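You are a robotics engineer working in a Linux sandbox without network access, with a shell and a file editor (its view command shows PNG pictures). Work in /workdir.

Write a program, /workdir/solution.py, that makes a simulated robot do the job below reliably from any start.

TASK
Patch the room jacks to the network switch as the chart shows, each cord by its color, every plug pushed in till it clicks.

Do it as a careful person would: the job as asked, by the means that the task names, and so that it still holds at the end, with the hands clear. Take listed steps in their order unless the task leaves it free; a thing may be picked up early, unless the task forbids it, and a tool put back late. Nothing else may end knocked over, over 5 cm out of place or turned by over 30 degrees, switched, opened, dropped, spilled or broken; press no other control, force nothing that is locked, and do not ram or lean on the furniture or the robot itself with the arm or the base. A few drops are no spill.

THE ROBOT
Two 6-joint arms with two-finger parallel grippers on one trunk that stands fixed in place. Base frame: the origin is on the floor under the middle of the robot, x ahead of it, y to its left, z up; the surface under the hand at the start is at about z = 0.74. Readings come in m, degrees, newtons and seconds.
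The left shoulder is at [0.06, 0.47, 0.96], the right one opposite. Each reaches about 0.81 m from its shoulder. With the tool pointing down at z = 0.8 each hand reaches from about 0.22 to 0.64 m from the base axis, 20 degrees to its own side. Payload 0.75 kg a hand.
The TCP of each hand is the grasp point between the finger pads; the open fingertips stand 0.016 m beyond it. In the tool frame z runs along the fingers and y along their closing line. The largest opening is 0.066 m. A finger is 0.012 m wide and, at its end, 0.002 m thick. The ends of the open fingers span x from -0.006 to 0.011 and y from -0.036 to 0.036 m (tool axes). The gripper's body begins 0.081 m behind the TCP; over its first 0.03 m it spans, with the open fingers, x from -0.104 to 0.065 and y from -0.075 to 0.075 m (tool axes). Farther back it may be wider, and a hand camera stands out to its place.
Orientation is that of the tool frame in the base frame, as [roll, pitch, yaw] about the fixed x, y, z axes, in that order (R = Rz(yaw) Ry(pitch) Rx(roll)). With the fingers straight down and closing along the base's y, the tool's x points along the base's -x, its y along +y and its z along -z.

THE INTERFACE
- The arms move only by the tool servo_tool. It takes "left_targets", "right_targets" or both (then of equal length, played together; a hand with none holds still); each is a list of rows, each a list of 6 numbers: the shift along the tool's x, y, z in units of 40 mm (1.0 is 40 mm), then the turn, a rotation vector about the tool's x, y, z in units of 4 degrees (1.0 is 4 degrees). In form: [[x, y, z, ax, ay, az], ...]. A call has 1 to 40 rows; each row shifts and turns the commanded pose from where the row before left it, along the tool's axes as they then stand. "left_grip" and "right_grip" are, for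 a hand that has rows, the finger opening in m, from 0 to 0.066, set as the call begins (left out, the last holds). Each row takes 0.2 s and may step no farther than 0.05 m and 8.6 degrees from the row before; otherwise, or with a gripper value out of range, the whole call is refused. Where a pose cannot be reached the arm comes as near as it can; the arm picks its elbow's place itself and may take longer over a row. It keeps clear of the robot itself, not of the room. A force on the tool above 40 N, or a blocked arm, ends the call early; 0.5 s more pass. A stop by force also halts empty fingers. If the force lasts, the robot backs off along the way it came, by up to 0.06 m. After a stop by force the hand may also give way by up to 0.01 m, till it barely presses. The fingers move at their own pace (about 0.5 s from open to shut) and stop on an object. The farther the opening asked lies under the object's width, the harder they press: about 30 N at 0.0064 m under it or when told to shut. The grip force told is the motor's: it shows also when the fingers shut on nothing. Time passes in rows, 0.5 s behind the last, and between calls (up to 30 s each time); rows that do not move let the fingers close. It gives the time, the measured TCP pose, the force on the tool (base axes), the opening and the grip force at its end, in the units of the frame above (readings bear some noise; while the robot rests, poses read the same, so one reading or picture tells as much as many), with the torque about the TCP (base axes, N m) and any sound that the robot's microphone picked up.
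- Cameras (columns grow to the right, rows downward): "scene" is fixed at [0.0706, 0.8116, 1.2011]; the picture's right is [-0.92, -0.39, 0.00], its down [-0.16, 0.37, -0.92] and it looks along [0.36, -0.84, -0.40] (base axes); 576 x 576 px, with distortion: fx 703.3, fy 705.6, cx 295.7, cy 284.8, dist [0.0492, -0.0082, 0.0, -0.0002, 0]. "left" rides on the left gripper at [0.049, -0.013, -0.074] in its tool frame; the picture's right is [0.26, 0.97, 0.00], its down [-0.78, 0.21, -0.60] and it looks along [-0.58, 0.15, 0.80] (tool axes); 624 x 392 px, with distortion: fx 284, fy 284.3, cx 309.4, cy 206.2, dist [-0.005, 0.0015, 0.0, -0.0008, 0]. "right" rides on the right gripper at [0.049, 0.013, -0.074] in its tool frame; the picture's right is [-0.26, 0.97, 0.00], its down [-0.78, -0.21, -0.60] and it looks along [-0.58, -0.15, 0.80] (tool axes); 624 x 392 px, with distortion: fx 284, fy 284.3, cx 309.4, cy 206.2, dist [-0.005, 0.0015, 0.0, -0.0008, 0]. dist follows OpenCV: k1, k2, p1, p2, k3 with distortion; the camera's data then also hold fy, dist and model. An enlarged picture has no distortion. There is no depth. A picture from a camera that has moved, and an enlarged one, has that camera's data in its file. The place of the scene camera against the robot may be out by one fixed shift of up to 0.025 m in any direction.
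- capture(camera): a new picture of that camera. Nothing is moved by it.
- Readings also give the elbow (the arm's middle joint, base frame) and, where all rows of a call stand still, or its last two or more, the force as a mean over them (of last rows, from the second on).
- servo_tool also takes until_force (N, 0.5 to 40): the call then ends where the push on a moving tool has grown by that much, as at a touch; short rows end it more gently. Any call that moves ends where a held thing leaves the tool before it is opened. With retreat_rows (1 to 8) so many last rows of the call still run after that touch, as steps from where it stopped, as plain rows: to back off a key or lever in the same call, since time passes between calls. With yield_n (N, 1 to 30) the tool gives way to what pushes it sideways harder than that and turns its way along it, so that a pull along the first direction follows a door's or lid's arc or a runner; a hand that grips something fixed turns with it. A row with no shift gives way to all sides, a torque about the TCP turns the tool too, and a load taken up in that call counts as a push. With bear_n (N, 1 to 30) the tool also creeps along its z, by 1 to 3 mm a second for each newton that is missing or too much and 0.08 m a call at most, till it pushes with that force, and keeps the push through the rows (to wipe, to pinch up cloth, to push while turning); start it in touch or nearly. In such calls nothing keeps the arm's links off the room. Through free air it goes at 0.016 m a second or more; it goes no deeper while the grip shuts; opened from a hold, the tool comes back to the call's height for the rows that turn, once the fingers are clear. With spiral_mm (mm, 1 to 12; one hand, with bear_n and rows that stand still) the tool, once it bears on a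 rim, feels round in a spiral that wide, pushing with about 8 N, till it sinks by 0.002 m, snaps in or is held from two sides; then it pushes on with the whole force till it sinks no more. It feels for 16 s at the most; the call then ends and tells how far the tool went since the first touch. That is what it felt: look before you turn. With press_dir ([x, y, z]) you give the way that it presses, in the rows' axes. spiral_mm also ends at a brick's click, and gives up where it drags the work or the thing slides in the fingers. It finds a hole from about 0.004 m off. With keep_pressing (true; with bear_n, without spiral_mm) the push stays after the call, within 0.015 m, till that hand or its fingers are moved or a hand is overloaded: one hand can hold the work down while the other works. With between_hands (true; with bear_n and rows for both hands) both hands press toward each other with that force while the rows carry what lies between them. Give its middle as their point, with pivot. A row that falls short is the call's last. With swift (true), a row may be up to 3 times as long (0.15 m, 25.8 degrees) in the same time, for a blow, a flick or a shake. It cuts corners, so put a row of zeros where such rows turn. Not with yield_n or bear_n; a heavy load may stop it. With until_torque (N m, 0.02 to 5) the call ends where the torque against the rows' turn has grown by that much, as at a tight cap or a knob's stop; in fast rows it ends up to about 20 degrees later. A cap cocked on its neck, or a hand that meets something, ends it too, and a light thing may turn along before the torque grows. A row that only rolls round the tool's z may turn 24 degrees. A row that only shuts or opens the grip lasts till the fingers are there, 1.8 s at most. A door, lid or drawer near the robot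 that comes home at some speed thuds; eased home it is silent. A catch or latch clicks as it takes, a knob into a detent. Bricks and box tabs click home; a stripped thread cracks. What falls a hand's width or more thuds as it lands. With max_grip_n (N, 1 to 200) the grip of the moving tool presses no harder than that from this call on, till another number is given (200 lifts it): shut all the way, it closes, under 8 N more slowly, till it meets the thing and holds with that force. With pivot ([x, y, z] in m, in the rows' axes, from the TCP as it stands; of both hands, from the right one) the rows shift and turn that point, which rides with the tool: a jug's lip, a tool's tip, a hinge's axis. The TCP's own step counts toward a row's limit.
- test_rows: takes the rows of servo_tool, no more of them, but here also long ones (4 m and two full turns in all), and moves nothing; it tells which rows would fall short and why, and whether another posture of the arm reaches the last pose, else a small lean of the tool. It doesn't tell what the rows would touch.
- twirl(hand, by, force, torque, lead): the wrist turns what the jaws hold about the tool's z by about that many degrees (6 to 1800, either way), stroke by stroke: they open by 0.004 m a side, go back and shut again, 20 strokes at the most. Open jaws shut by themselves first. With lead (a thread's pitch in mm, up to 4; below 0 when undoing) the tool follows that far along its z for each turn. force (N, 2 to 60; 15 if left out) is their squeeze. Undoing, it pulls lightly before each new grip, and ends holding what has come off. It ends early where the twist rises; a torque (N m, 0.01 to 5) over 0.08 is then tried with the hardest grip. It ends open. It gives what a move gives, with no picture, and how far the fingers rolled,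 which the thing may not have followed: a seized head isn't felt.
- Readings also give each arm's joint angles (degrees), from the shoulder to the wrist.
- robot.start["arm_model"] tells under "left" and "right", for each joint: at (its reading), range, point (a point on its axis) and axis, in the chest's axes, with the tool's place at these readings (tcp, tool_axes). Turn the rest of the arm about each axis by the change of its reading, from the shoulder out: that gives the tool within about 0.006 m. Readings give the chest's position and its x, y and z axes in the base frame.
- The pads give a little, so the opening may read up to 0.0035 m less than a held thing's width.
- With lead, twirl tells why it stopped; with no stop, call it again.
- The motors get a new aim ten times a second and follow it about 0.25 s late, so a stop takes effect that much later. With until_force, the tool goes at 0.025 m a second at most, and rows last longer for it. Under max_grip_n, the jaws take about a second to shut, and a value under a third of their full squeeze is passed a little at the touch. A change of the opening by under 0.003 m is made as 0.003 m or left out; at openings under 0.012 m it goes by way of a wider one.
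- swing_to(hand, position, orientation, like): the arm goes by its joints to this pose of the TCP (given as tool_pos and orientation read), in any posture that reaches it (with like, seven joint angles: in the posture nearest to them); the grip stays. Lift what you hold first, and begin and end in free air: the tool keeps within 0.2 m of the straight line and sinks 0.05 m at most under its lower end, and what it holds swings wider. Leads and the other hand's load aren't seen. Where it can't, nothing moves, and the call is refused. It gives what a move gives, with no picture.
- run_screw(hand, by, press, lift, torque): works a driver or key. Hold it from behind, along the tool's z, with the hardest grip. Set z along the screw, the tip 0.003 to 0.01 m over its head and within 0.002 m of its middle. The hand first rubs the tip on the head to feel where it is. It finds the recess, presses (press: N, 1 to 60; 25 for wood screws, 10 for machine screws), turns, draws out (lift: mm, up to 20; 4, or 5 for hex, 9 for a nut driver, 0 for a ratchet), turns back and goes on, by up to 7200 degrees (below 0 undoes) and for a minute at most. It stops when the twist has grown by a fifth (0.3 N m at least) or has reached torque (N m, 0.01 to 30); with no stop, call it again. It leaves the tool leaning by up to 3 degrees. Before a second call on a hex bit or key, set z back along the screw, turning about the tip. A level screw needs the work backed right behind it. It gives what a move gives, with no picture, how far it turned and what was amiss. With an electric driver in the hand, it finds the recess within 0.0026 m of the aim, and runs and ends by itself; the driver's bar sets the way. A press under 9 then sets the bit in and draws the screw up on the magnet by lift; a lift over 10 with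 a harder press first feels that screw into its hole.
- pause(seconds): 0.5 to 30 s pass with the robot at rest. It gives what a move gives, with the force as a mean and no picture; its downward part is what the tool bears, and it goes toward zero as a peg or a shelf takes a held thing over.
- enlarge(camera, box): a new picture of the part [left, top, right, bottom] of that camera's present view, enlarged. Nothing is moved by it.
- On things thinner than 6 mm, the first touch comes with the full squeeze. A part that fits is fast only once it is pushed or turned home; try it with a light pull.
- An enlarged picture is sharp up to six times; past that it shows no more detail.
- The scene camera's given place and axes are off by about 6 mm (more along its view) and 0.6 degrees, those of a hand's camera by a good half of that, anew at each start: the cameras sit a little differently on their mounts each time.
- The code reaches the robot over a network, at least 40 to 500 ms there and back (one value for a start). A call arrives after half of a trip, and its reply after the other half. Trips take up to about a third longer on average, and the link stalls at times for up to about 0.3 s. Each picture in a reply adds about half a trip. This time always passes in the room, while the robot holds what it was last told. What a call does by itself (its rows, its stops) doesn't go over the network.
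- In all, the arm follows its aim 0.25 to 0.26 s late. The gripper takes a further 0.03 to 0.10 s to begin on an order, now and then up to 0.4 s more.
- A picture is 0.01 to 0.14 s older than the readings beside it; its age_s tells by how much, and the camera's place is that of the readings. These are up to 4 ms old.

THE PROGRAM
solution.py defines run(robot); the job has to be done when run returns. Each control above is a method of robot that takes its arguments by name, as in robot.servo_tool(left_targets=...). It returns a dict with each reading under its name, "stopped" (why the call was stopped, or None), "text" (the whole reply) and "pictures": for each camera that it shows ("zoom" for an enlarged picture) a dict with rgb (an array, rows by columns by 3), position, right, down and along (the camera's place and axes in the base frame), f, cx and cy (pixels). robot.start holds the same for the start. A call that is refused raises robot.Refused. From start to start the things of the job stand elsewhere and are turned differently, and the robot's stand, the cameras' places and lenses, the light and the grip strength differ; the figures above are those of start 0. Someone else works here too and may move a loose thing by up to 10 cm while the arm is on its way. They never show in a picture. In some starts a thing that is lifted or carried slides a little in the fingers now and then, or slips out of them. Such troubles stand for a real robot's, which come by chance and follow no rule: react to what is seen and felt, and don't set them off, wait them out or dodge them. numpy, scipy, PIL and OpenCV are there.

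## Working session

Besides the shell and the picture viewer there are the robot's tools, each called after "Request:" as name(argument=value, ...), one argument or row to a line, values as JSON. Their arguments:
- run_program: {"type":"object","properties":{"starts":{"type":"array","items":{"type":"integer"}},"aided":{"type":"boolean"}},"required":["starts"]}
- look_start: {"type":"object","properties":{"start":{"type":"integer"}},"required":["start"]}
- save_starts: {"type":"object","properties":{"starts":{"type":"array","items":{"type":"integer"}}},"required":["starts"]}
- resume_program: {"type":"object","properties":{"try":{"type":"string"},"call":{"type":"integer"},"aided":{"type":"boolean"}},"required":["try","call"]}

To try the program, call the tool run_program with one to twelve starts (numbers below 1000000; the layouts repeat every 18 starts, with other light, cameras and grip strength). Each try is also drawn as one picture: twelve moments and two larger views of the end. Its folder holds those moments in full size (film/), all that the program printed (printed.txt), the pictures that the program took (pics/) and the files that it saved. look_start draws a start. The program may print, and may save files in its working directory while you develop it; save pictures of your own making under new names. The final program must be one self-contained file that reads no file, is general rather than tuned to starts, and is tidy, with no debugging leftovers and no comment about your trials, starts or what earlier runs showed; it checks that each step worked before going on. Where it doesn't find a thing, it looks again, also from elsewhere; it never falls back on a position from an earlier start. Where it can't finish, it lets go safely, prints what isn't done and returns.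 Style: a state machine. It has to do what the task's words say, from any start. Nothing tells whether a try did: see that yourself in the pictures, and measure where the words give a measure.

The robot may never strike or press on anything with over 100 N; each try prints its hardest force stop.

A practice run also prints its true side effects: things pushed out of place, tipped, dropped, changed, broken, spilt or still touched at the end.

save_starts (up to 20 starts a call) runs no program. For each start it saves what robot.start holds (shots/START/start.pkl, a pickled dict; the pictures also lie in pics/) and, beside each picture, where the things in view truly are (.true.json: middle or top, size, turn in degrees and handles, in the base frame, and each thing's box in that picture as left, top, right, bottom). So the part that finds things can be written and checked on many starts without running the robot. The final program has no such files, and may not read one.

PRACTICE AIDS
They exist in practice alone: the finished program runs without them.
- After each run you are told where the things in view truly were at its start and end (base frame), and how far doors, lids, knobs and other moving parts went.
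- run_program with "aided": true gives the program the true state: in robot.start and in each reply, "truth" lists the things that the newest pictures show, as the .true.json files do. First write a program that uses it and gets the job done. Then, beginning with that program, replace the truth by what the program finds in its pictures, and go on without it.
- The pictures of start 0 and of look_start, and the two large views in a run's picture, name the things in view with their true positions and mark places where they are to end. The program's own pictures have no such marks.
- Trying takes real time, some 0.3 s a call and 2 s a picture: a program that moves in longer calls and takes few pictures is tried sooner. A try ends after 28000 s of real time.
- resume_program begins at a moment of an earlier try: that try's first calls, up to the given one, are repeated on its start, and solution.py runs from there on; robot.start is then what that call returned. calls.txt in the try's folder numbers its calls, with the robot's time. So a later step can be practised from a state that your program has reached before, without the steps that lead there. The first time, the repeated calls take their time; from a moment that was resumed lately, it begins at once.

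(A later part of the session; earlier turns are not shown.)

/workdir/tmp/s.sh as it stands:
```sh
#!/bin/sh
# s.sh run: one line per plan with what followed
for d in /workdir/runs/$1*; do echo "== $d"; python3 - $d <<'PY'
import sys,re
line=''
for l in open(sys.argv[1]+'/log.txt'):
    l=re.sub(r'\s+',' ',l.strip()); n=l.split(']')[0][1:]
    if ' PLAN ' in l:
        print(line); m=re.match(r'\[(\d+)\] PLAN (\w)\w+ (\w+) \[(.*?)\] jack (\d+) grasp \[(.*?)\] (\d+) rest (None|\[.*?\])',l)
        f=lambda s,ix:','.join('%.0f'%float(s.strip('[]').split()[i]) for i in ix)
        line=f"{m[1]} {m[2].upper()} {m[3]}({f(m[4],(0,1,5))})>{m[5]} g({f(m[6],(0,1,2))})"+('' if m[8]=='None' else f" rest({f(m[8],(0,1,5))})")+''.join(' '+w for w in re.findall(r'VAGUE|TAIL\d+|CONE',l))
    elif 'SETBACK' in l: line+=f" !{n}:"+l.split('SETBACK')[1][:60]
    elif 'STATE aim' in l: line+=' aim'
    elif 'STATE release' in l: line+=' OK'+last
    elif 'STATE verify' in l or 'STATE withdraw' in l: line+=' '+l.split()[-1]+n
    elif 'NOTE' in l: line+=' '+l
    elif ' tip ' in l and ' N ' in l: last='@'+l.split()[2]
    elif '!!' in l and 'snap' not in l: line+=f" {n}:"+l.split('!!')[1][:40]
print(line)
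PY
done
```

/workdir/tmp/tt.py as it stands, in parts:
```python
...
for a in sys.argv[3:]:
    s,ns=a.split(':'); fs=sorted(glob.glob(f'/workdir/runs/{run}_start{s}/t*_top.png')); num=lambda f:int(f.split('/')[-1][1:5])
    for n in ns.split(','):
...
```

```bash
cd /workdir; cat src/10_geometry.py src/30_arm.py; cat dev/corp.py; cat tmp/corpus.py; cat tmp/ed.py; pgrep -af corpus.py
```

```text
import copy
import itertools
from collections import namedtuple

import cv2
import numpy as np
from scipy.ndimage import gaussian_filter1d
from scipy.spatial.transform import Rotation

MM = 0.001
DEG = np.pi / 180
TABLE_Z = 0.74
COLOURS = ("blue", "red", "green", "yellow")

# Panel frame: origin on the front faces, midway along the row of jacks; x into the jacks, z up.
ROOM_JACKS = 175 * MM - 30 * MM * np.arange(6)
SWITCH_JACKS = -55 * MM - 30 * MM * np.arange(5)
JACK_Y = np.concatenate([ROOM_JACKS, SWITCH_JACKS])
JACK_HALF = np.array([6.5, 4.53]) * MM
JACK_Z = TABLE_Z + 50 * MM
ALL_JACKS = range(len(JACK_Y))
BOX_BOTTOM, BOX_TOP, BOX_DEPTH, BOX_MARGIN = -30.3 * MM, 39.5 * MM, 75 * MM, 23 * MM
PLATE = np.array([[-10 * MM, -210 * MM, TABLE_Z - JACK_Z], [85 * MM, 210 * MM, BOX_BOTTOM]])
SEATED_DEPTH = 11.8 * MM

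# Plug frame: origin where the nose meets the boot; x toward the tip, z toward the contacts.
NOSE = np.array([[0, -6.02, -4.23], [13.17, 6.02, 4.23]]) * MM
BOOT = np.array([[-23.8, -7.0, -6.38], [0, 7.0, 6.38]]) * MM
CONE = np.array([[-36.4, -4.2, -4.2], [-23.8, 4.2, 4.2]]) * MM
CONE_RADII, CORD_RADIUS = np.array([2.87, 4.76]) * MM, 2.3 * MM
NOSE_ROUNDING, BOOT_ROUNDING = 0.54 * MM, 1.96 * MM
CONTACT_X, CONTACT_Y = np.array([8.92, 12.76]) * MM, np.linspace(-3.54, 3.54, 8) * MM

PLUG_BODY = np.array([[CONE[0, 0], *BOOT[0, 1:]], [NOSE[1, 0], *BOOT[1, 1:]]])
LYING_Z = TABLE_Z + BOOT[1, 2]
CORD_LENGTH, CORD_SPAN = 0.485, 0.31

# A finger in tool axes, y counted outward from its pad.
TIP_FRONT = np.array([0, -0.1, 16]) * MM
TIP_BACK = np.array([9.6, -0.1, 16]) * MM
BETWEEN_TIPS = (TIP_FRONT + TIP_BACK) / 2 * [1, 0, 1]
FINGER_RIDGE = np.array([-16, 4.4, -30]) * MM
FINGER_ROOT = np.array([-20, 6, -48]) * MM
FINGER_PARTS = (
    np.array([[0, -0.1, 16], [9.8, -0.1, 16], [10.2, 2.5, 16], [0, 2.5, 16], [-16, 4.4, -30],
              [20, 5.4, -30], [21, 24, -28], [-16, 24, -28]]) * MM,
    np.array([[-16, 4.4, -30], [20, 5.4, -30], [21, 33, -24], [-16, 33, -24], [-20, 6, -62],
              [20, 8.4, -62], [20, 52, -62], [-20, 52, -62], [20, 46, -34], [-20, 46, -34]]) * MM,
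)


# ---------------------------------------------------------------- frames

def frame(position=(0, 0, 0), roll=0.0, pitch=0.0, yaw=0.0):
    """A 4 x 4 pose from a position and fixed-axis angles in degrees."""
    pose = np.eye(4)
    pose[:3, :3] = Rotation.from_euler("xyz", [roll, pitch, yaw], degrees=True).as_matrix()
    pose[:3, 3] = position
    return pose


def from_vector(vector):
    pose = np.eye(4)
    pose[:3, :3] = Rotation.from_rotvec(vector[3:]).as_matrix()
    pose[:3, 3] = vector[:3]
    return pose


def to_vector(pose):
    return np.concatenate([pose[:3, 3], Rotation.from_matrix(pose[:3, :3]).as_rotvec()])


def inverse(pose):
    result = np.eye(4)
    result[:3, :3] = pose[:3, :3].T
    result[:3, 3] = -pose[:3, :3].T @ pose[:3, 3]
    return result


def apply(pose, points):
    return np.asarray(points) @ pose[:3, :3].T + pose[:3, 3]


def shifted(pose, shift):
    result = pose.copy()
    result[:3, 3] += shift
    return result


def unit(vectors):
    return vectors / (np.linalg.norm(vectors, axis=-1, keepdims=True) + 1e-12)


def heading(pose):
    return np.arctan2(pose[1, 0], pose[0, 0]) / DEG


def roll_of(pose):
    return np.arctan2(pose[2, 1], pose[2, 2]) / DEG


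def pitch_of(pose):
    return -np.arcsin(np.clip(pose[2, 0], -1, 1)) / DEG


def wrap(degrees):
    return (degrees + 180) % 360 - 180


def ramp(values, low, high):
    return np.clip((values - low) / (high - low), 0, 1)


def grid(*axes):
    return np.stack(np.meshgrid(*axes, indexing="ij"), -1).reshape(-1, len(axes))


def corners(box):
    return grid(*np.asarray(box).T)


def slopes(function, place):
    """The function's derivatives by each coordinate of the place, one a row."""
    here = function(place)
    return np.array([(function(place + 1e-5 * axis) - here) / 1e-5 for axis in np.eye(len(place))])


def spread(shift_mm, turn_degrees):
    """Standard deviations of a pose: three shifts, then three turns."""
    return np.concatenate([np.ones(3) * shift_mm * MM, np.ones(3) * turn_degrees * DEG])


def behind_box(eye, points, box):
    """Which points the box hides from the eye."""
    sight = points - eye + 1e-12
    near, far = (box[0] - eye) / sight, (box[1] - eye) / sight
    enter, leave = np.minimum(near, far).max(-1), np.maximum(near, far).min(-1)
    return (enter < leave) & (enter < 0.997) & (leave > 0)


def distance_to_box(points, box):
    """Each point's distance from the box; below 0 inside of it."""
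    beyond = abs(points - box.mean(0)) - (box[1] - box[0]) / 2
    return np.linalg.norm(np.maximum(beyond, 0), axis=-1) + np.minimum(beyond.max(-1), 0)


def distance(first, second):
    return np.linalg.norm(first[:3, 3] - second[:3, 3])


def camera_pose(picture):
    u, _, v = np.linalg.svd(np.column_stack([picture["right"], picture["down"], picture["along"]]))
    pose = np.eye(4)
    pose[:3, :3], pose[:3, 3] = u @ v, picture["position"]
    return pose


def finger_points(points, side, opening):
    return (points + [0, opening / 2, 0]) * [1, side, 1]




# ---------------------------------------------------------------- arms

UPPER_ARM, FOREARM, HAND = np.array([0.0596, 0, 0.3]), 0.3, 0.2
JOINT_LOW = np.array([-172, -100, 16, -140, 10, -170]) * DEG
JOINT_HIGH = np.array([172, 68.5, 172, 140, 122, 170]) * DEG
JOINT_STIFFNESS = np.array([155, 220, 400, 52, 120, 30])
# The arm's weight is shared by elbow, wrist and TCP. Sag and loaded play are per metre of its lever.
WEIGHT_SHARES = np.array([0.157, 0.572, 0.271])
JOINT_SAG = np.array([0, 3.11, 1.59, 6.95, 3.58, 0]) * DEG
JOINT_PLAY = np.array([0.147, 0.429, 0.514, 0.08, 0.172, 0.085]) * DEG
LOADED_PLAY = np.array([0, 1.593, -0.545, 0, 0, 0]) * DEG
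LEAST_JOINT_STEP = 0.025 * DEG
FINGERS_DOWN = np.diag([-1.0, 1.0, -1.0, 1.0])
WIDE_OPEN = 66 * MM


class Setback(Exception):
    """A step didn't work out."""


class Snag(Setback):
    """The hand, or what it holds, is caught on something."""


def leaning(position, yaw=0.0, pitch=0.0):
    """A tool pose with the fingers down, leaning by the pitch toward the heading given as yaw."""
    return frame(position, 0, -pitch, yaw) @ FINGERS_DOWN


def facing(tool):
    """The heading of a tool pose, as leaning takes it."""
    return np.arctan2(-tool[0, 1], tool[1, 1]) / DEG


def turn_y(angle):
    return np.array([[np.cos(angle), 0, np.sin(angle)], [0, 1, 0], [-np.sin(angle), 0, np.cos(angle)]])


def turn_z(angle):
    return np.array([[np.cos(angle), -np.sin(angle), 0], [np.sin(angle), np.cos(angle), 0], [0, 0, 1]])


def joint_margin(joints):
    return np.minimum(joints - JOINT_LOW, JOINT_HIGH - joints).min() / DEG


class Arm:
    """An arm with its hand camera. Poses are true ones: its readings, less their known errors."""

    def __init__(self, robot, name):
        self.robot, self.name, self.side = robot, name, 1 if name == "left" else -1
        start = robot.start
        self.shoulder = np.add(start["chest position"], start["arm_model"][name]["point"][1]).round(2)
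        self.errors, self.clicked = np.zeros(12), False
        self.read(start)
        self.command = self.joints + self.slack(self.joints)[0]
        picture = start["pictures"][name]
        self.mount = inverse(self.forward(self.joints)) @ camera_pose(picture)
        self.cast = View(picture, self.mount, self.opening).finger_cast()
        self.mount = inverse(fit_fingers([self.view_of(picture)])[0]) @ self.mount
        self.lens = self.view_of(picture)

    def read(self, reply):
        angles = np.delete(reply[self.name + "_joint angles"], 2) * DEG * [-self.side, 1, 1, -self.side, 1, -self.side]
        self.joints = self.solve(frame(reply[self.name + "_tool_pos"], *reply[self.name + "_orientation"]), angles)
        self.opening = reply[self.name + "_grip_width"]
        self.force = np.array(reply.get(self.name + "_mean force", reply[self.name + "_contact_force"]))  #D
        self.listen(reply)

    def listen(self, reply):
        heard = [line for line in reply["text"].splitlines() if line.startswith("heard")]
        self.clicked |= any("snap" in line or "click" in line for line in heard)
        return reply

    # ---- kinematics

    def forward(self, joints):
        base = turn_z(joints[0])
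        forearm = base @ turn_y(joints[1] + joints[2])
        pose = np.eye(4)
        pose[:3, :3] = forearm @ turn_z(joints[3]) @ turn_y(joints[4]) @ turn_z(joints[5])
        pose[:3, 3] = self.shoulder + base @ turn_y(joints[1]) @ UPPER_ARM + FOREARM * forearm[:, 2] + HAND * pose[:3, 2]
        return pose

    def wrist(self, pose):
        return pose[:3, 3] - HAND * pose[:3, 2] - self.shoulder

    def solve(self, pose, like=None):
        """The joint angles of a pose as it is read, with the wrist bent down or nearest to the given angles."""
        wrist = self.wrist(pose)
        upper, crank = np.linalg.norm(UPPER_ARM), np.arctan2(UPPER_ARM[0], UPPER_ARM[2])
        bend = np.arccos(np.clip((wrist @ wrist - upper ** 2 - FOREARM ** 2) / (2 * upper * FOREARM), -1, 1))
        waist = np.arctan2(wrist[1], wrist[0])
        lift = np.arctan2(np.hypot(*wrist[:2]), wrist[2]) - np.arctan2(FOREARM * np.sin(bend), upper + FOREARM * np.cos(bend))
        hand = (turn_z(waist) @ turn_y(lift + bend)).T @ pose[:3, :3]
        joints = np.array([waist, lift - crank, bend + crank, np.arctan2(hand[1, 2], hand[0, 2]),
                           np.arccos(np.clip(hand[2, 2], -1, 1)), np.arctan2(hand[2, 1], -hand[2, 0])])
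        if like is None:
            return joints
        flipped = joints * [1, 1, 1, 1, -1, 1] + [0, 0, 0, np.pi, 0, np.pi]
        return like + min((wrap((each - like) / DEG) * DEG for each in (joints, flipped)), key=np.linalg.norm)

    def pose_at(self, joints, errors):
        return self.forward(joints + errors[:6]) @ from_vector(errors[6:])

    def joints_for(self, pose, like=None):
        like = None if like is None else like + self.errors[:6]
        return self.solve(pose @ inverse(from_vector(self.errors[6:])), like) - self.errors[:6]

    @property
    def pose(self):
        return self.pose_at(self.joints, self.errors)

    def margin(self, poses):
        """How far, in degrees, the joints stay within their ranges at all of the poses."""
        return joint_margin(np.array([self.joints_for(pose) for pose in poses]))

    def slack(self, joints):
        """How far each joint hangs behind its command by weight, and how far friction lets it trail besides."""
        def height(angles):
            pose = self.forward(angles)
            return WEIGHT_SHARES @ [(turn_y(angles[1]) @ UPPER_ARM)[2], self.wrist(pose)[2], pose[2, 3]]

        levers = slopes(height, joints)
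        return JOINT_SAG * levers, JOINT_PLAY + LOADED_PLAY * abs(levers)

    def track(self, start, goals, step):
        """Joint angles that take the TCP along straight lines through the goals, the wrist turning evenly."""
        track = [start]
        for goal in goals:
            start, end = track[-1], self.joints_for(goal, track[-1])
            if abs(end - start).max() > 25 * DEG:
                end = self.joints_for(goal)
            origin = self.pose_at(start, self.errors)[:3, 3]
            count = int(np.ceil(max(np.linalg.norm(goal[:3, 3] - origin) / step, abs(end - start).max() / DEG / 7, 1)))
            for share in np.arange(1, count + 1) / count:
                between = start + share * (end - start)
                pose = self.pose_at(between, self.errors)
                pose[:3, 3] = origin + share * (goal[:3, 3] - origin)
                track.append(self.joints_for(pose, between))
        return np.array(track)

    # ---- moving

    def play(self, commands, grip=None):
        """Sends the arm through these commands (joint angles), a row each. Tells whether all of them ran."""
        poses = [self.forward(joints) for joints in [self.command, *commands]]
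        rows = []
        for before, after in zip(poses, poses[1:]):
            change = to_vector(inverse(before) @ after)
            count = int(max(1, np.ceil(np.linalg.norm(change[:3]) / 0.048), np.ceil(np.linalg.norm(change[3:]) / DEG / 8.4)))
            between = [before @ from_vector(change * k / count) for k in range(count + 1)]
            rows += [(to_vector(inverse(a) @ b) / spread(40, 4)).round(6).tolist() for a, b in zip(between, between[1:])]
        options = {} if grip is None else {self.name + "_grip": float(grip)}
        for first in range(0, len(rows), 40):
            reply = self.robot.servo_tool(**{self.name + "_targets": rows[first:first + 40]}, **options)
            self.read(reply)
            if reply["stopped"] or "out of reach" in reply["text"]:
                self.command = self.joints + (0 if reply["stopped"] else self.slack(self.joints)[0])
                return False
        self.command = self.solve(poses[-1], self.joints)
        return True

    def travel(self, *goals, step=30 * MM, free=True, grip=None):
        """Moves along straight lines through the goals, each joint led by its sag and its play.
        At the end the play is taken out of the command again, so that the arm doesn't creep on."""
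        origin, reached, way, commands = self.pose, self.joints, np.zeros(6), []
        for joints in self.track(self.joints, goals, step)[1:]:
            moving = abs(joints - reached) > LEAST_JOINT_STEP
            new_way = np.where(moving, np.sign(joints - reached), way)
            sag, play = self.slack(joints)
            if step <= 10 * MM and (new_way != way).any():
                commands.append(reached + sag + 0.85 * new_way * play)
            way, reached = new_way, np.where(moving, joints, reached)
            commands.append(np.minimum(reached + sag + way * play, JOINT_HIGH + 1.4 * DEG))
        if not self.play(commands + commands[-1:] * 2 + [reached + sag], grip):
            raise Snag(f"the {self.name} arm's move was cut short")
        note("   travel", self.name, "miss", ((self.pose - goals[-1])[:3, 3] / MM).round(1), "lag", ((self.joints - reached) / DEG).round(2), self.force.round())  #D
        if free:
            # After a short move the model knows the arm's place about as well as a reading does.
            doubt = distance(origin, goals[-1]) / (60 * MM) + distance(self.pose, goals[-1]) / (4 * MM)
            self.joints = reached + min(1.0, 0.2 + doubt) * (self.joints - reached)
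            self.command = self.joints + sag

    def press(self, goals, forces):
        """Pushes at each goal in turn with its force (base axes). The joints are unequally soft, so each is led
        by its own share of the load: a command that only lay deeper would also push sideways."""
        joints, commands = self.joints, []
        for goal, force in zip(goals, forces):
            before, joints = joints, self.joints_for(goal, joints)
            ahead = self.joints_for(shifted(goal, MM * unit(force)), joints) - before
            sag, play = self.slack(joints)
            load = slopes(lambda angles: self.forward(angles)[:3, 3] @ force, joints)
            commands.append(joints + sag + np.clip(ahead / LEAST_JOINT_STEP, -1, 1) * play + load / JOINT_STIFFNESS)
        return self.play(commands + commands[-1:] * 3)

    def relax(self):
        return self.play([self.joints + self.slack(self.joints)[0]] * 3)

    def grip(self, opening):
        self.play([self.command] * 4, opening)

    # ---- looking

    def view_of(self, picture):
        return View(picture, self.mount, self.opening, self.cast)

    def look(self):
        return self.view_of(self.listen(self.robot.capture(camera=self.name))["pictures"][self.name])

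    def look_closely(self, points):
        """An enlarged view of the points (tool frame)."""
        view = self.lens
        pixels = view.project(points)
        low, high = np.maximum(pixels.min(0), 0), np.minimum(pixels.max(0), view.size)
        size = view.size * np.clip(((high - low) / view.size).max(), 1 / 6, 1)
        corner = np.clip((low + high - size) / 2, 0, view.size - size)
        box = [int(round(value)) for value in (*corner, *(corner + size))]
        return self.view_of(self.listen(self.robot.enlarge(camera=self.name, box=box))["pictures"]["zoom"])


class Calibration:
    """Learns the panel's place and each arm's reading errors from what the hand cameras see."""

    ARM_SPREAD = np.concatenate([np.full(6, 2 * DEG), spread(4, 1.5)])

    def __init__(self, arms, panel):
        self.arms = arms
        self.state = np.concatenate([panel[:2, 3], [heading(panel) * DEG], np.zeros(24)])
        self.covariance = np.diag(np.concatenate([[0.1, 0.1, 10 * DEG], self.ARM_SPREAD, self.ARM_SPREAD]) ** 2)
        self.last_joints = {arm: arm.joints for arm in arms}

    @staticmethod
    def panel_in(state):
        return frame((state[0], state[1], JACK_Z), yaw=state[2] / DEG)

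    @property
    def panel(self):
        return self.panel_in(self.state)

    def learn_panel(self, arm, seen, middle, deviations):
        """Takes in the panel's pose in the tool frame, as it was seen around the middle (panel frame)."""
        self.learn(arm, lambda tool, panel: to_vector(inverse(panel @ frame(middle)) @ tool @ seen @ frame(middle)), deviations)

    def learn_height(self, arm, seen):
        """Takes in the pose, in the tool frame, of a plug that lies on the table."""
        self.learn(arm, lambda tool, _: apply(tool @ seen, BOOT.mean(0))[2:] - LYING_Z, np.array([3 * MM]))

    def learn(self, arm, misfit_of, deviations):
        first = 3 + 12 * self.arms.index(arm)
        own = slice(first, first + 12)

        def misfit(state):
            return misfit_of(arm.pose_at(arm.joints, state[own]), self.panel_in(state))

        note("   calib misfit", arm.name, (misfit(self.state) / spread(1, 1)[:len(deviations)]).round(1))  #D
        moved = min(1.0, np.linalg.norm(arm.joints - self.last_joints[arm]) / (30 * DEG))
        self.last_joints[arm] = arm.joints
        self.covariance[own, own] += moved * np.diag((0.07 * self.ARM_SPREAD) ** 2)
        state = self.state
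        for _ in range(2):
            jacobian = slopes(misfit, state).T
            doubt = jacobian @ self.covariance @ jacobian.T + np.diag(deviations ** 2)
            gain = self.covariance @ jacobian.T @ np.linalg.inv(doubt)
            state = self.state - gain @ (misfit(state) + jacobian @ (self.state - state))
        self.state, self.covariance = state, self.covariance - gain @ jacobian @ self.covariance
        for index, each in enumerate(self.arms):
            each.errors = state[3 + 12 * index:15 + 12 * index]
import sys; sys.path.insert(0,'/workdir/dev')
from dbg import *
import glob,os
_C={}
def corpus(name):
    if name not in _C: _C[name]=pickle.load(open(f'/workdir/tmp/corpus/{name}.pkl','rb'))
    return _C[name]
def viewof(e): return View(dict(e['cam'],rgb=cv2.imread(e['file'])[...,::-1].copy()),e['mount'],e['opening'],e['cast'])
def surveys(C):
    "groups of scan calls, and the first entry after each"
    groups=[];cur=[];ks=sorted(C)
    for i,n in enumerate(ks):
        e=C[n]
        if 'survey' in e['names'][:2] and e['names'][0]=='look':
            if cur and len(e['plugs'])==0 and len(C[cur[-1]]['plugs'])>0: groups.append((cur,None)); cur=[]
            cur.append(n)
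        elif 'survey' not in e['names'] and 'spot_plugs' not in e['names'] and 'loose_plugs' not in e['names'] and cur: groups.append((cur,n)); cur=[]
    if cur: groups.append((cur,None))
    return groups
def topimage(top,items=(),sc=1.0):
    pal=np.array([[255,80,0],[0,0,255],[0,200,0],[0,220,255]],np.float32)
    im=np.clip(top.colours@pal+(top.steepness>0)[...,None]*60*(1-top.colours.sum(2,keepdims=True)),0,255).astype(np.uint8)
    im=cv2.resize(im,None,fx=sc,fy=sc)
    for P,col,r in items:
        for p in apply(inverse(top.origin),P)[...,1::-1].reshape(-1,2)/top.CELL*sc: cv2.circle(im,tuple(p.round().astype(int)),r,col,-1 if r<2 else 1)
    return im[::-1,::-1].copy()
# corpus.py RUN_startS : replays a run with its own solution.py and keeps the state at every picture
import sys,pickle,glob,os,cv2,numpy as np,importlib.util
d=glob.glob('/workdir/runs/'+sys.argv[1])[0]; L=[e for e in pickle.load(open(d+'/log.pkl','rb')) if e[1]!='keep']
spec=importlib.util.spec_from_file_location('old',d+'/solution.py'); M=importlib.util.module_from_spec(spec); sys.modules['old']=M; spec.loader.exec_module(M)
fs=sorted(glob.glob(d+'/pics/*.png'),key=lambda f:int(os.path.basename(f).split('_')[0])); fs=[f for f in fs if not os.path.basename(f).startswith('000')]
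F={e[0]:f for e,f in zip([e for e in L if e[1] in('capture','enlarge')],fs)}
out={}
class Done(BaseException): pass
class R:
    class Refused(Exception): pass
    def __init__(s):
        s.n=0; s.start=dict(L[0][3]); s.start['pictures']={c:dict(L[0][3]['pictures'][c],rgb=cv2.imread(f'{d}/pics/000_{c}.png')[...,::-1].copy()) for c in('left','right')}
    def __getattr__(s,name):
        def call(**k):
            s.n+=1
            if s.n>=len(L): raise Done
            n,nm,kk,r=L[s.n]
            if nm!=name: print('diverged',n,nm,name); raise Done
            r=dict(r)
            if n in F:
                r['pictures']={c:dict(p,rgb=cv2.imread(F[n])[...,::-1].copy()) for c,p in r['pictures'].items()}
                j=job; a=j.arm; fr=sys._getframe(); names=[]
                while fr: names.append(fr.f_code.co_name); fr=fr.f_back
                p=j.plan
                out[n]=dict(file=F[n],cam={k:v for k,v in list(r['pictures'].values())[0].items() if k!='rgb'},names=names[1:5],arm=a.name,tool=a.pose,mount=a.mount,opening=a.opening,cast=a.cast,errors=a.errors,joints=a.joints,
                    panel=j.calibration and j.panel,filled=j.table and dict(j.table.filled),plugs=j.table and [tuple(q) for q in j.table.plugs],seen=j.seen,held=j.held,jack=j.jack,
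                    plan=p and dict(plug=tuple(p.plug),jack=p.jack,grasp=tuple(p.grasp),resting=p.resting))
            else: r['pictures']={}
            return r
        return call
job=M.Job(R())
try: job.run()
except Done: pass
pickle.dump(out,open('/workdir/tmp/corpus/'+sys.argv[1]+'.pkl','wb')); print(sys.argv[1],len(out),job.robot.n,len(L))
class Ed:
    def __init__(s,name): s.p='/workdir/src/'+{'g':'10_geometry','v':'20_view','a':'30_arm','p':'40_plan','j':'50_job'}[name]+'.py'; s.s=open(s.p).read()
    def rep(s,a,b,all=False):
        assert a in s.s,a
        assert all or s.s.count(a)==1,('many',a)
        s.s=s.s.replace(a,b); return s
    def between(s,a,b,new):
        i=s.s.index(a); j=s.s.index(b,i); s.s=s.s[:i]+new+s.s[j:]; return s
    def save(s): open(s.p,'w').write(s.s)
```

```bash
cd /workdir; cat tmp/k.sh tmp/l.sh tmp/sec.py; for s in 52 60 61; do echo "== $s"; tmp/k.sh 031 $s | cut -c1-1500; done
```

```text
#!/bin/sh
# k.sh RUN START : compact plan lines
/workdir/tmp/s.sh $1_start$2 | sed "s/the plug is not where it was/GONE/; s/the fingers don't hold the plug/MISS/; s/another cord is caught in the fingers/CAUGHT/; s/the hand has no room at the jack/NOROOM/; s/the plug sits badly in the fingers/BADHOLD/; s/the fingers came down on something/ONTOP/; s/no plug that can be taken was seen/NONE/g; s/\['stopped in row [^!]*/FSTOP /; s/the [a-z]* arm's move was cut short/CUT/; s/\[.[a-z]* hand out of reach[^!]*/REACH /; s/\['heard: thud'\]/THUD/; s/yellow/y/; s/green/g/; s/blue/b/; s/red/r/; s/-0,/0,/g; s/,-0)/,0)/g; s/ aim//; s/ rest/ /" | tr '\n' '|' ; echo
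#!/bin/sh
# l.sh RUN from to [width] : a part of a run's log
awk -v a=$2 -v b=$3 '{n=$1; gsub(/[\[\]]/,"",n); if (n+0>=a && n+0<=b) print}' /workdir/runs/$1/log.txt | sed 's/  */ /g; s/\[ /[/g; s/ \]/]/g' | grep -v "calib misfit\|option" | cut -c1-${4:-170}
import sys,re,glob,pickle,numpy as np
sys.path.insert(0,'/workdir/dev')
import main as M
rows=[]
for d in sorted(glob.glob('/workdir/runs/02[6-9]_*')+glob.glob('/workdir/runs/03*')):
    try: L=open(d+'/log.txt').read().split('\n'); log=pickle.load(open(d+'/log.pkl','rb'))
    except Exception as e: continue
    tabs=[(n,o) for n,k,name,o in log if k=='keep' and name=='table']
    plan=None; done=set()
    for l in L:
        l=re.sub(r'\s+',' ',l.strip())
        if ' PLAN ' in l:
            plan=re.match(r'\[(\d+)\] PLAN (\w)\w+ (\w+) \[(.*?)\] jack (\d+) grasp \[(.*?)\] (\d+) rest (None|\[.*?\])',l)
        elif 'STATE release' in l and plan:
            m=plan; n=int(l.split(']')[0][1:]); col=m[3]
            if col in done: continue
            done.add(col)
            t=next((o for k,o in tabs if k>=n),None); t0=[o for k,o in tabs if k<=int(m[1])]
            if t is None or not t0: continue
            f=lambda s:np.array([float(x) for x in s.strip('[]').split()])
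            a=f(m[4])
            g=lambda t:[np.r_[M.rpy(M.inverse(t[0])@p[1])[[0,1,5]],(list(p)+[0])[2],(list(p)+[1,1])[3]] for p in t[2] if p[0]==col]
            p0=sorted(g(t0[-1]),key=lambda p:np.linalg.norm(p[:2]-a[:2])); p1=g(t)
            if len(p0)<2: continue
            o=p0[1]; h=a[5]*M.DEG; side=-np.sin(h)*(o[0]-a[0])+np.cos(h)*(o[1]-a[1])
            rows.append((col[0],'open' if side*a[5]>0 else 'CLOSE',d.split('/')[-1].replace('_start',':'),m[1],a[[0,1,5]],m[5],o[:3],p1[0] if p1 else None))
i=lambda v:'-' if v is None else ','.join('%d'%x for x in v)
for r in sorted(rows,key=lambda r:(r[1],r[0],r[6][0])):
    if r[1]=='CLOSE' or r[0] in 'yb': print(r[0],r[1],r[2],r[3],i(r[4]),'>',r[5],'| other',i(r[6]),'->',i(r[7]))
== 52
== /workdir/runs/031_start52||45 L r(-32,93,-82)>1 g(22,-18,0) !58: take MISS|68 L r(-31,93,-82)>1 g(24,0,0) (-115,120,-82) CONE|94 L r(-78,99,-82)>1 g(0,-25,0) OK@12|131 L r(-110,40,-96)>8 g(0,-32,0) (-145,-100,-96)|159 R r(-144,-92,-93)>8 g(0,-25,0) OK@16|194 R g(-96,-6,110)>7 g(-8,-25,0) OK@16|230 R g(-141,-25,124)>3 g(0,-18,0) (-130,120,99)|256 L g(-120,118,91)>3 g(0,-25,0) OK@16|291 R b(-151,-139,73)>6 g(0,-38,0) OK@12|330 L y(-163,87,-92)>5 g(0,-38,0)|333 L y(-163,89,-92)>5 g(0,-13,0) (-130,100,-92) TAIL53|360 L y(-132,100,-92)>5 g(0,-32,0) 378: THUD OK@16|411 R b(-256,-33,121)>0 g(13,-18,0) (-175,100,96)|452 L b(-161,104,82)>0 g(0,-25,0) OK@16 !500: choose NONE|518 R y(-274,58,-175)>10 g(0,0,-1) (-205,-80,-175) VAGUE TAIL48 !531: take MISS|553 L y(-273,54,-165)>10 g(-9,-23,-23) (-190,-100,-90) VAGUE TAIL48 !566: lift MISS !595: choose NONE|621 R y(-273,62,-179)>10 g(0,0,180) (-205,-80,-179) VAGUE TAIL48 633: REACH !634: take MISS|663 L y(-274,62,-179)>10 g(16,0,180) (-205,-80,-179) VAGUE TAIL48 !702: choose NONE|724 R y(-266,-3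,-164)>10 g(0,0,177) (-175,-120,-89) VAGUE TAIL48 !737: take MISS !761: choose NONE !781: choose NONE|803 L y(-268,0,-169)>10 g(0,-25,0) (-160,-120,-94) VAGUE TAIL48 !816: lift MISS !842: choose NONE|867 L y(-266,11,-171)>10 g(6,-24,15) (-160,-120,-96) VAGUE TAIL48 !879: take MISS !906: choose NONE !931: choose NONE !955: choose NONE|979 R y(-266,10,-170)>10 g(0,-20,180) (-130,-140,-95) VAGUE TAIL48 !992: take MISS !1014: choose NONE !1035: choos
== 60
== /workdir/runs/031_start60||50 L g(-54,-43,83)>7 g(-8,-18,0) OK@16|87 L g(-93,-28,68)>3 g(0,-25,0) OK@16|136 L r(-73,57,-114)>1 g(0,0,0) (-115,120,-114)|174 L r(-97,92,-114)>1 g(8,-25,0) OK@16|220 L r(-88,38,-76)>8 g(0,-25,0) OK@12|263 L y(-162,12,-84)>5 g(-8,-25,0) OK@12|310 L y(-228,-27,-104)>10 g(-26,-18,0) (-145,-200,-79) !324: take MISS|344 L y(-228,-26,-104)>10 g(-24,0,0) (-130,-140,-79) CONE 356: REACH |380 R y(-124,-139,-70)>10 g(0,-18,0) OK@12|423 R b(-240,-50,134)>6 g(0,-25,0) (-130,-60,84) VAGUE TAIL48 !434: take ONTOP|452 L b(-238,-51,133)>6 g(1,-20,-177) (-115,80,83) VAGUE TAIL60|500 L b(-69,51,28)>6 g(0,-12,1) (-115,60,52) TAIL50 !514: take MISS|547 L b(-49,28,16)>6 g(-1,20,2) (-115,-80,66) TAIL156|595 L b(-114,-109,34)>6 g(0,1,2) (-130,-80,59) TAIL60|642 R b(-116,-99,34)>6 g(0,0,7) (-145,-60,84) TAIL61|688 L b(-108,-81,43)>6 g(0,0,-12) (-130,-60,68) TAIL84 !700: take MISS|731 R b(-104,-82,41)>6 g(0,-9,-4) (-145,-60,91) TAIL83 !743: take MISS|773 L b(-104,-82,41)>6 g(0,-9,-7) (-130,-60,66) TAIL83 !785: take MISS|815 R b(-104,-82,41)>6 g(0,-9,-16) (-145,-60,91) TAIL93 !828: lift MISS|859 L b(-93,-105,26)>6 g(0,0,-1) (-130,-60,76) TAIL72 !872: lift MISS|882 L b(-116,-111,30)>6 g(0,0,-7) (-145,-60,80) TAIL72 !894: take MISS|903 R b(-115,-111,30)>6 g(0,0,-1) (-145,-60,80) TAIL72 !906: peek GONE|938 L b(-124,-108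,26)>6 g(0,-13,8) (-130,-60,51) TAIL54 !950: take MISS|960 R b(-116,-110,30)>6 g(16,-1,-3) (-145,-60,80) TAIL60 !963: peek GONE|995 R b(-124,-108,26)>6 g(0
== 61
== /workdir/runs/031_start61||50 R g(-52,-179,67)>7 g(0,-18,0) (-100,-120,67)|86 L g(-80,-154,51)>7 g(0,-18,0) OK@12|121 L r(-45,85,-121)>1 g(13,18,180) (-115,200,-121)|147 L r(-85,109,-121)>1 g(8,-18,0) !161: carry NOROOM|177 L r(-147,43,-126)>1 g(0,-18,0) OK@16|240 L g(-113,0,97)>3 g(0,-25,0) OK@16|307 L y(-38,-23,-89)>5 g(15,0,0) (-130,40,-89) CONE|347 L y(-99,-25,-126)>5 g(0,-25,0)|350 L r(-18,136,-14)>8 g(8,-18,0)|352 L r(2,145,1)>8 g(0,-32,0)|354 L y(-103,-24,-132)>5 g(16,-32,0) OK@12|393 L b(-130,6,96)>6 g(0,-25,0) OK@12|433 L y(-148,-3,-84)>10 g(0,-32,0)|435 L y(-148,-3,-100)>10 g(0,-33,-26) (-160,-80,-100) TAIL42 447: FSTOP |464 L y(-152,-57,-84)>10 g(0,0,-66) (-145,-120,-84) TAIL74 !477: take MISS|491 L b(-156,51,77)>0 g(8,-18,0) OK@12|529 L y(-168,-61,-104)>10 g(0,0,-56) (-145,-80,-104) TAIL79 !542: take MISS|555 L y(-155,-54,-89)>10 g(0,0,-30) (-130,-100,-89) TAIL60|583 L y(-93,-74,-47)>10 g(0,0,-80) (-115,-180,-47) TAIL75|609 L y(-104,-157,-52)>10 g(25,0,0) (-115,-180,-2) CONE|635 L y(-130,-182,-56)>10 g(0,0,-43) (-115,-240,-56) TAIL47|661 R y(-122,-179,-57)>10 g(0,0,133) (-115,-240,-57) TAIL47|695 L y(-93,-226,-59)>10 g(0,12,-8) (-130,-240,-59) TAIL49 !707: take MISS|719 R y(-106,-218,-56)>10 g(25,0,0) (-160,-220,-106) CONE|753 R y(-140,-196,-68)>10 g(0,0,145) (-130,-240,-68) TAIL47|787 L y(-126,-211,-64)>10 g(0,0,-39) (-115,-260,-64) TAIL46|813 L y(-115,-201,-59)>10 g(0,0,-51) (-130,-240,-59) TAIL46|839 R y(-126,-198,-62)>10 g(0,0,125) (-130,-240,-62) TAIL64 !8
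```

```bash
cd /workdir; python3 tmp/sec.py 2>&1 | cut -c1-120; ls runs/031_start52/t*.png runs/031_start60/t*.png runs/031_start61/t*.png | sed 's/.*start//; s/_top.png//' | tr '\n' ' '; cat tmp/tt.py
```

```text
b CLOSE 027:44 366 -236,-110,92 > 6 | other -172,-120,83 -> -16,-84,6,0,1
b CLOSE 027:39 803 -192,103,107 > 6 | other -170,109,95 -> -169,97,101,-4,1
b CLOSE 027:38 169 -208,-105,97 > 6 | other -159,-95,99 -> -50,-111,11,0,1
b CLOSE 027:34 278 -193,-120,71 > 6 | other -152,-139,73 -> -81,-162,-40,0,1
b CLOSE 027:43 325 -195,-34,98 > 6 | other -146,-48,92 -> -55,-1,50,-22,1
y CLOSE 027:37 317 -216,3,-88 > 5 | other -167,3,-89 -> -171,0,-134,0,1
y CLOSE 027:34 366 -210,90,-88 > 5 | other -162,85,-91 -> -37,99,14,0,1
y CLOSE 027:42 333 -213,4,-85 > 5 | other -162,11,-84 -> -162,-2,-114,0,1
y CLOSE 027:38 294 -210,55,-92 > 5 | other -162,56,-87 -> -162,56,-87,1,1
y CLOSE 027:36 232 -218,4,-85 > 5 | other -158,8,-79 -> -157,9,-80,0,1
y CLOSE 027:39 211 -213,34,-100 > 5 | other -147,19,-92 -> -40,-14,-49,0,1
y CLOSE 027:41 316 -219,80,-100 > 5 | other -139,52,-89 -> -8,66,1,0,1
y CLOSE 027:35 471 -151,34,-124 > 5 | other -98,0,-109 -> -64,-37,-74,19,1
b open 031:54 411 -118,147,108 > 6 | other -243,-59,-168 -> -243,-59,-168,1,1
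b open 030:49 376 -162,-9,85 > 6 | other -235,-34,92 -> -259,12,111,-1,1
b open 031:50 232 -163,-84,86 > 6 | other -210,-80,85 -> -237,-36,110,0,0
b open 030:46 424 -162,-34,73 > 6 | other -210,-19,73 -> -226,21,100,0,1
b open 031:47 374 -141,-85,73 > 6 | other -207,-68,83 -> -237,7,106,0,1
b open 031:56 230 -160,-100,98 > 6 | other -207,-106,98 -> -258,-60,129,0,1
b open 031:52 291 -151,-139,73 > 6 | other -195,-125,72 -> -256,-32,120,0,1
b open 030:48 173 -147,-130,95 > 6 | other -193,-135,95 -> -240,-107,145,0,0
b open 031:53 206 -145,-77,83 > 6 | other -191,-72,83 -> -222,20,99,0,1
b open 030:47 583 -135,-91,67 > 6 | other -189,-84,70 -> -189,45,86,-4,1
b open 027:40 402 -157,-43,109 > 6 | other -188,-65,97 -> -224,6,106,0,1
b open 027:37 228 -141,-43,90 > 6 | other -187,-43,90 -> -189,-12,83,-2,1
b open 031:55 249 -139,-43,90 > 6 | other -187,-44,90 -> -193,-6,83,0,1
b open 031:51 286 -140,-108,66 > 6 | other -183,-89,66 -> -213,15,98,0,1
b open 031:58 347 -160,5,107 > 6 | other -182,-9,96 -> -175,57,76,0,1
b open 027:41 248 -146,-60,98 > 6 | other -176,-7,83 -> -176,-7,83,-1,1
b open 027:36 381 -148,-60,102 > 6 | other -173,-77,89 -> -211,0,101,0,1
b open 027:35 382 -145,-76,83 > 6 | other -171,-43,75 -> -166,-23,64,-1,1
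b open 031:61 393 -130,6,96 > 6 | other -170,20,94 -> -166,29,65,166,1
y open 031:54 493 -112,-28,-83 > 5 | other -224,3,-112 -> -237,-36,-103,0,1
y open 031:57 222 -144,20,-92 > 5 | other -217,35,-102 -> -214,32,-89,0,1
y open 031:55 287 -170,2,-88 > 5 | other -216,3,-88 -> -231,-42,-104,0,1
y open 031:52 360 -131,100,-91 > 5 | other -210,89,-88 -> -251,58,175,0,0
y open 031:56 270 -163,52,-92 > 5 | other -210,56,-92 -> -249,0,-118,0,1
y open 031:60 263 -161,11,-84 > 5 | other -208,7,-84 -> -227,-26,-103,1,1
y open 031:50 282 -163,-13,-103 > 5 | other -207,0,-100 -> -216,-57,-95,0,1
y open 031:53 372 -143,36,-68 > 5 | other -192,35,-92 -> -195,-51,-127,0,1
y open 030:46 384 -140,55,-71 > 5 | other -185,40,-71 -> -191,-72,-85,0,1
y open 031:51 248 -134,1,-68 > 5 | other -178,-17,-68 -> -178,-17,-68,1,1
y open 030:48 136 -127,14,-103 > 5 | other -175,25,-102 -> -158,-79,-73,0,1
y open 027:44 278 -125,-40,-75 > 5 | other -171,-51,-74 -> -171,-51,-74,0,1
y open 031:61 354 -103,-24,-131 > 5 | other -152,9,-141 -> -155,2,-104,174,1
y open 031:58 450 -84,-46,-92 > 5 | other -147,79,-127 -> -155,64,-120,-21,1
y open 030:49 122 -99,-23,-94 > 5 | other -146,-19,-94 -> -115,-82,-59,14,1
y open 027:40 275 -68,-13,-92 > 5 | other -102,0,-114 -> -145,-42,-108,-1,1
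y open 031:47 254 -82,138,-78 > 5 | other -87,136,-75 -> -21,150,16,-1,1
y open 027:43 54 -37,-22,-89 > 5 | other -84,-23,-89 -> -31,-26,-26,0,1
y open 030:47 228 -36,148,-78 > 5 | other -82,139,-78 -> -52,131,51,0,1
52/t0045 52/t0068 52/t0094 52/t0131 52/t0159 52/t0194 52/t0230 52/t0256 52/t0291 52/t0330 52/t0360 52/t0411 52/t0452 52/t0500 52/t0518 52/t0553 52/t0595 52/t0621 52/t0663 52/t0702 52/t0724 52/t0761 52/t0781 52/t0803 52/t0842 52/t0867 52/t0906 52/t0931 52/t0955 52/t0979 52/t1014 52/t1035 52/t1057 52/t1093 52/t1113 52/t1119 52/t1125 52/t1131 52/t1137 52/t1143 52/t1149 52/t1155 52/t1161 52/t1167 52/t1173 52/t1179 52/t1185 52/t1191 52/t1197 52/t1203 52/t1209 52/t1215 52/t1221 52/t1227 52/t1233 52/t1239 52/t1245 52/t1251 52/t1257 52/t1263 52/t1269 52/t1275 52/t1281 60/t0050 60/t0087 60/t0136 60/t0174 60/t0220 60/t0263 60/t0310 60/t0344 60/t0380 60/t0423 60/t0452 60/t0500 60/t0547 60/t0595 60/t0642 60/t0688 60/t0731 60/t0773 60/t0815 60/t0859 60/t0882 60/t0903 60/t0938 60/t0960 60/t0995 60/t1044 60/t1090 60/t1137 60/t1183 60/t1213 60/t1260 61/t0050 61/t0086 61/t0121 61/t0147 61/t0177 61/t0240 61/t0307 61/t0347 61/t0393 61/t0433 61/t0464 61/t0491 61/t0529 61/t0555 61/t0583 61/t0609 61/t0635 61/t0661 61/t0695 61/t0719 61/t0753 61/t0787 61/t0813 61/t0839 61/t0857 61/t0891 61/t0916 61/t0940 61/t0969 61/t0995 61/t1021 61/t1054 61/t1096 61/t1102 61/t1108 61/t1114 61/t1120 61/t1126 61/t1132 61/t1138 61/t1144 61/t1150 61/t1156 61/t1162 61/t1168 61/t1174 61/t1180 61/t1186 61/t1192 61/t1198 61/t1204 61/t1210 61/t1216 61/t1222 61/t1228 61/t1234 61/t1240 61/t1246 61/t1252 61/t1258 61/t1264 61/t1270 61/t1276 61/t1282 61/t1288 61/t1294 61/t1300 import sys,cv2,glob,numpy as np
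# tt.py run cols start:call,call : top views nearest to the calls
run=sys.argv[1]; cols=int(sys.argv[2]); ims=[]
for a in sys.argv[3:]:
    s,ns=a.split(':'); fs=sorted(glob.glob(f'/workdir/runs/{run}_start{s}/t*_top.png')); num=lambda f:int(f.split('/')[-1][1:5])
    for n in ns.split(','):
        f=min(fs,key=lambda f:abs(num(f)-int(n))); im=cv2.imread(f)[:,40:-40].copy(); cv2.putText(im,f'{s}:{num(f)}',(3,14),0,0.45,(255,255,255),1); ims.append(np.pad(im,((1,1),(1,1),(0,0)),constant_values=200))
H,W=ims[0].shape[:2]; rows=(len(ims)+cols-1)//cols; M=np.zeros((rows*H,cols*W,3),np.uint8)
for k,i in enumerate(ims): M[k//cols*H:k//cols*H+H,k%cols*W:k%cols*W+W]=i
cv2.imwrite('/workdir/tmp/m.png',M)
```

```bash
cd /workdir; python3 tmp/tt.py 031 3 52:45,291,330,360,411,452 60:50,263,310,380,423,452 61:50,177,240,307,347,393
```

```text
(no output)
```

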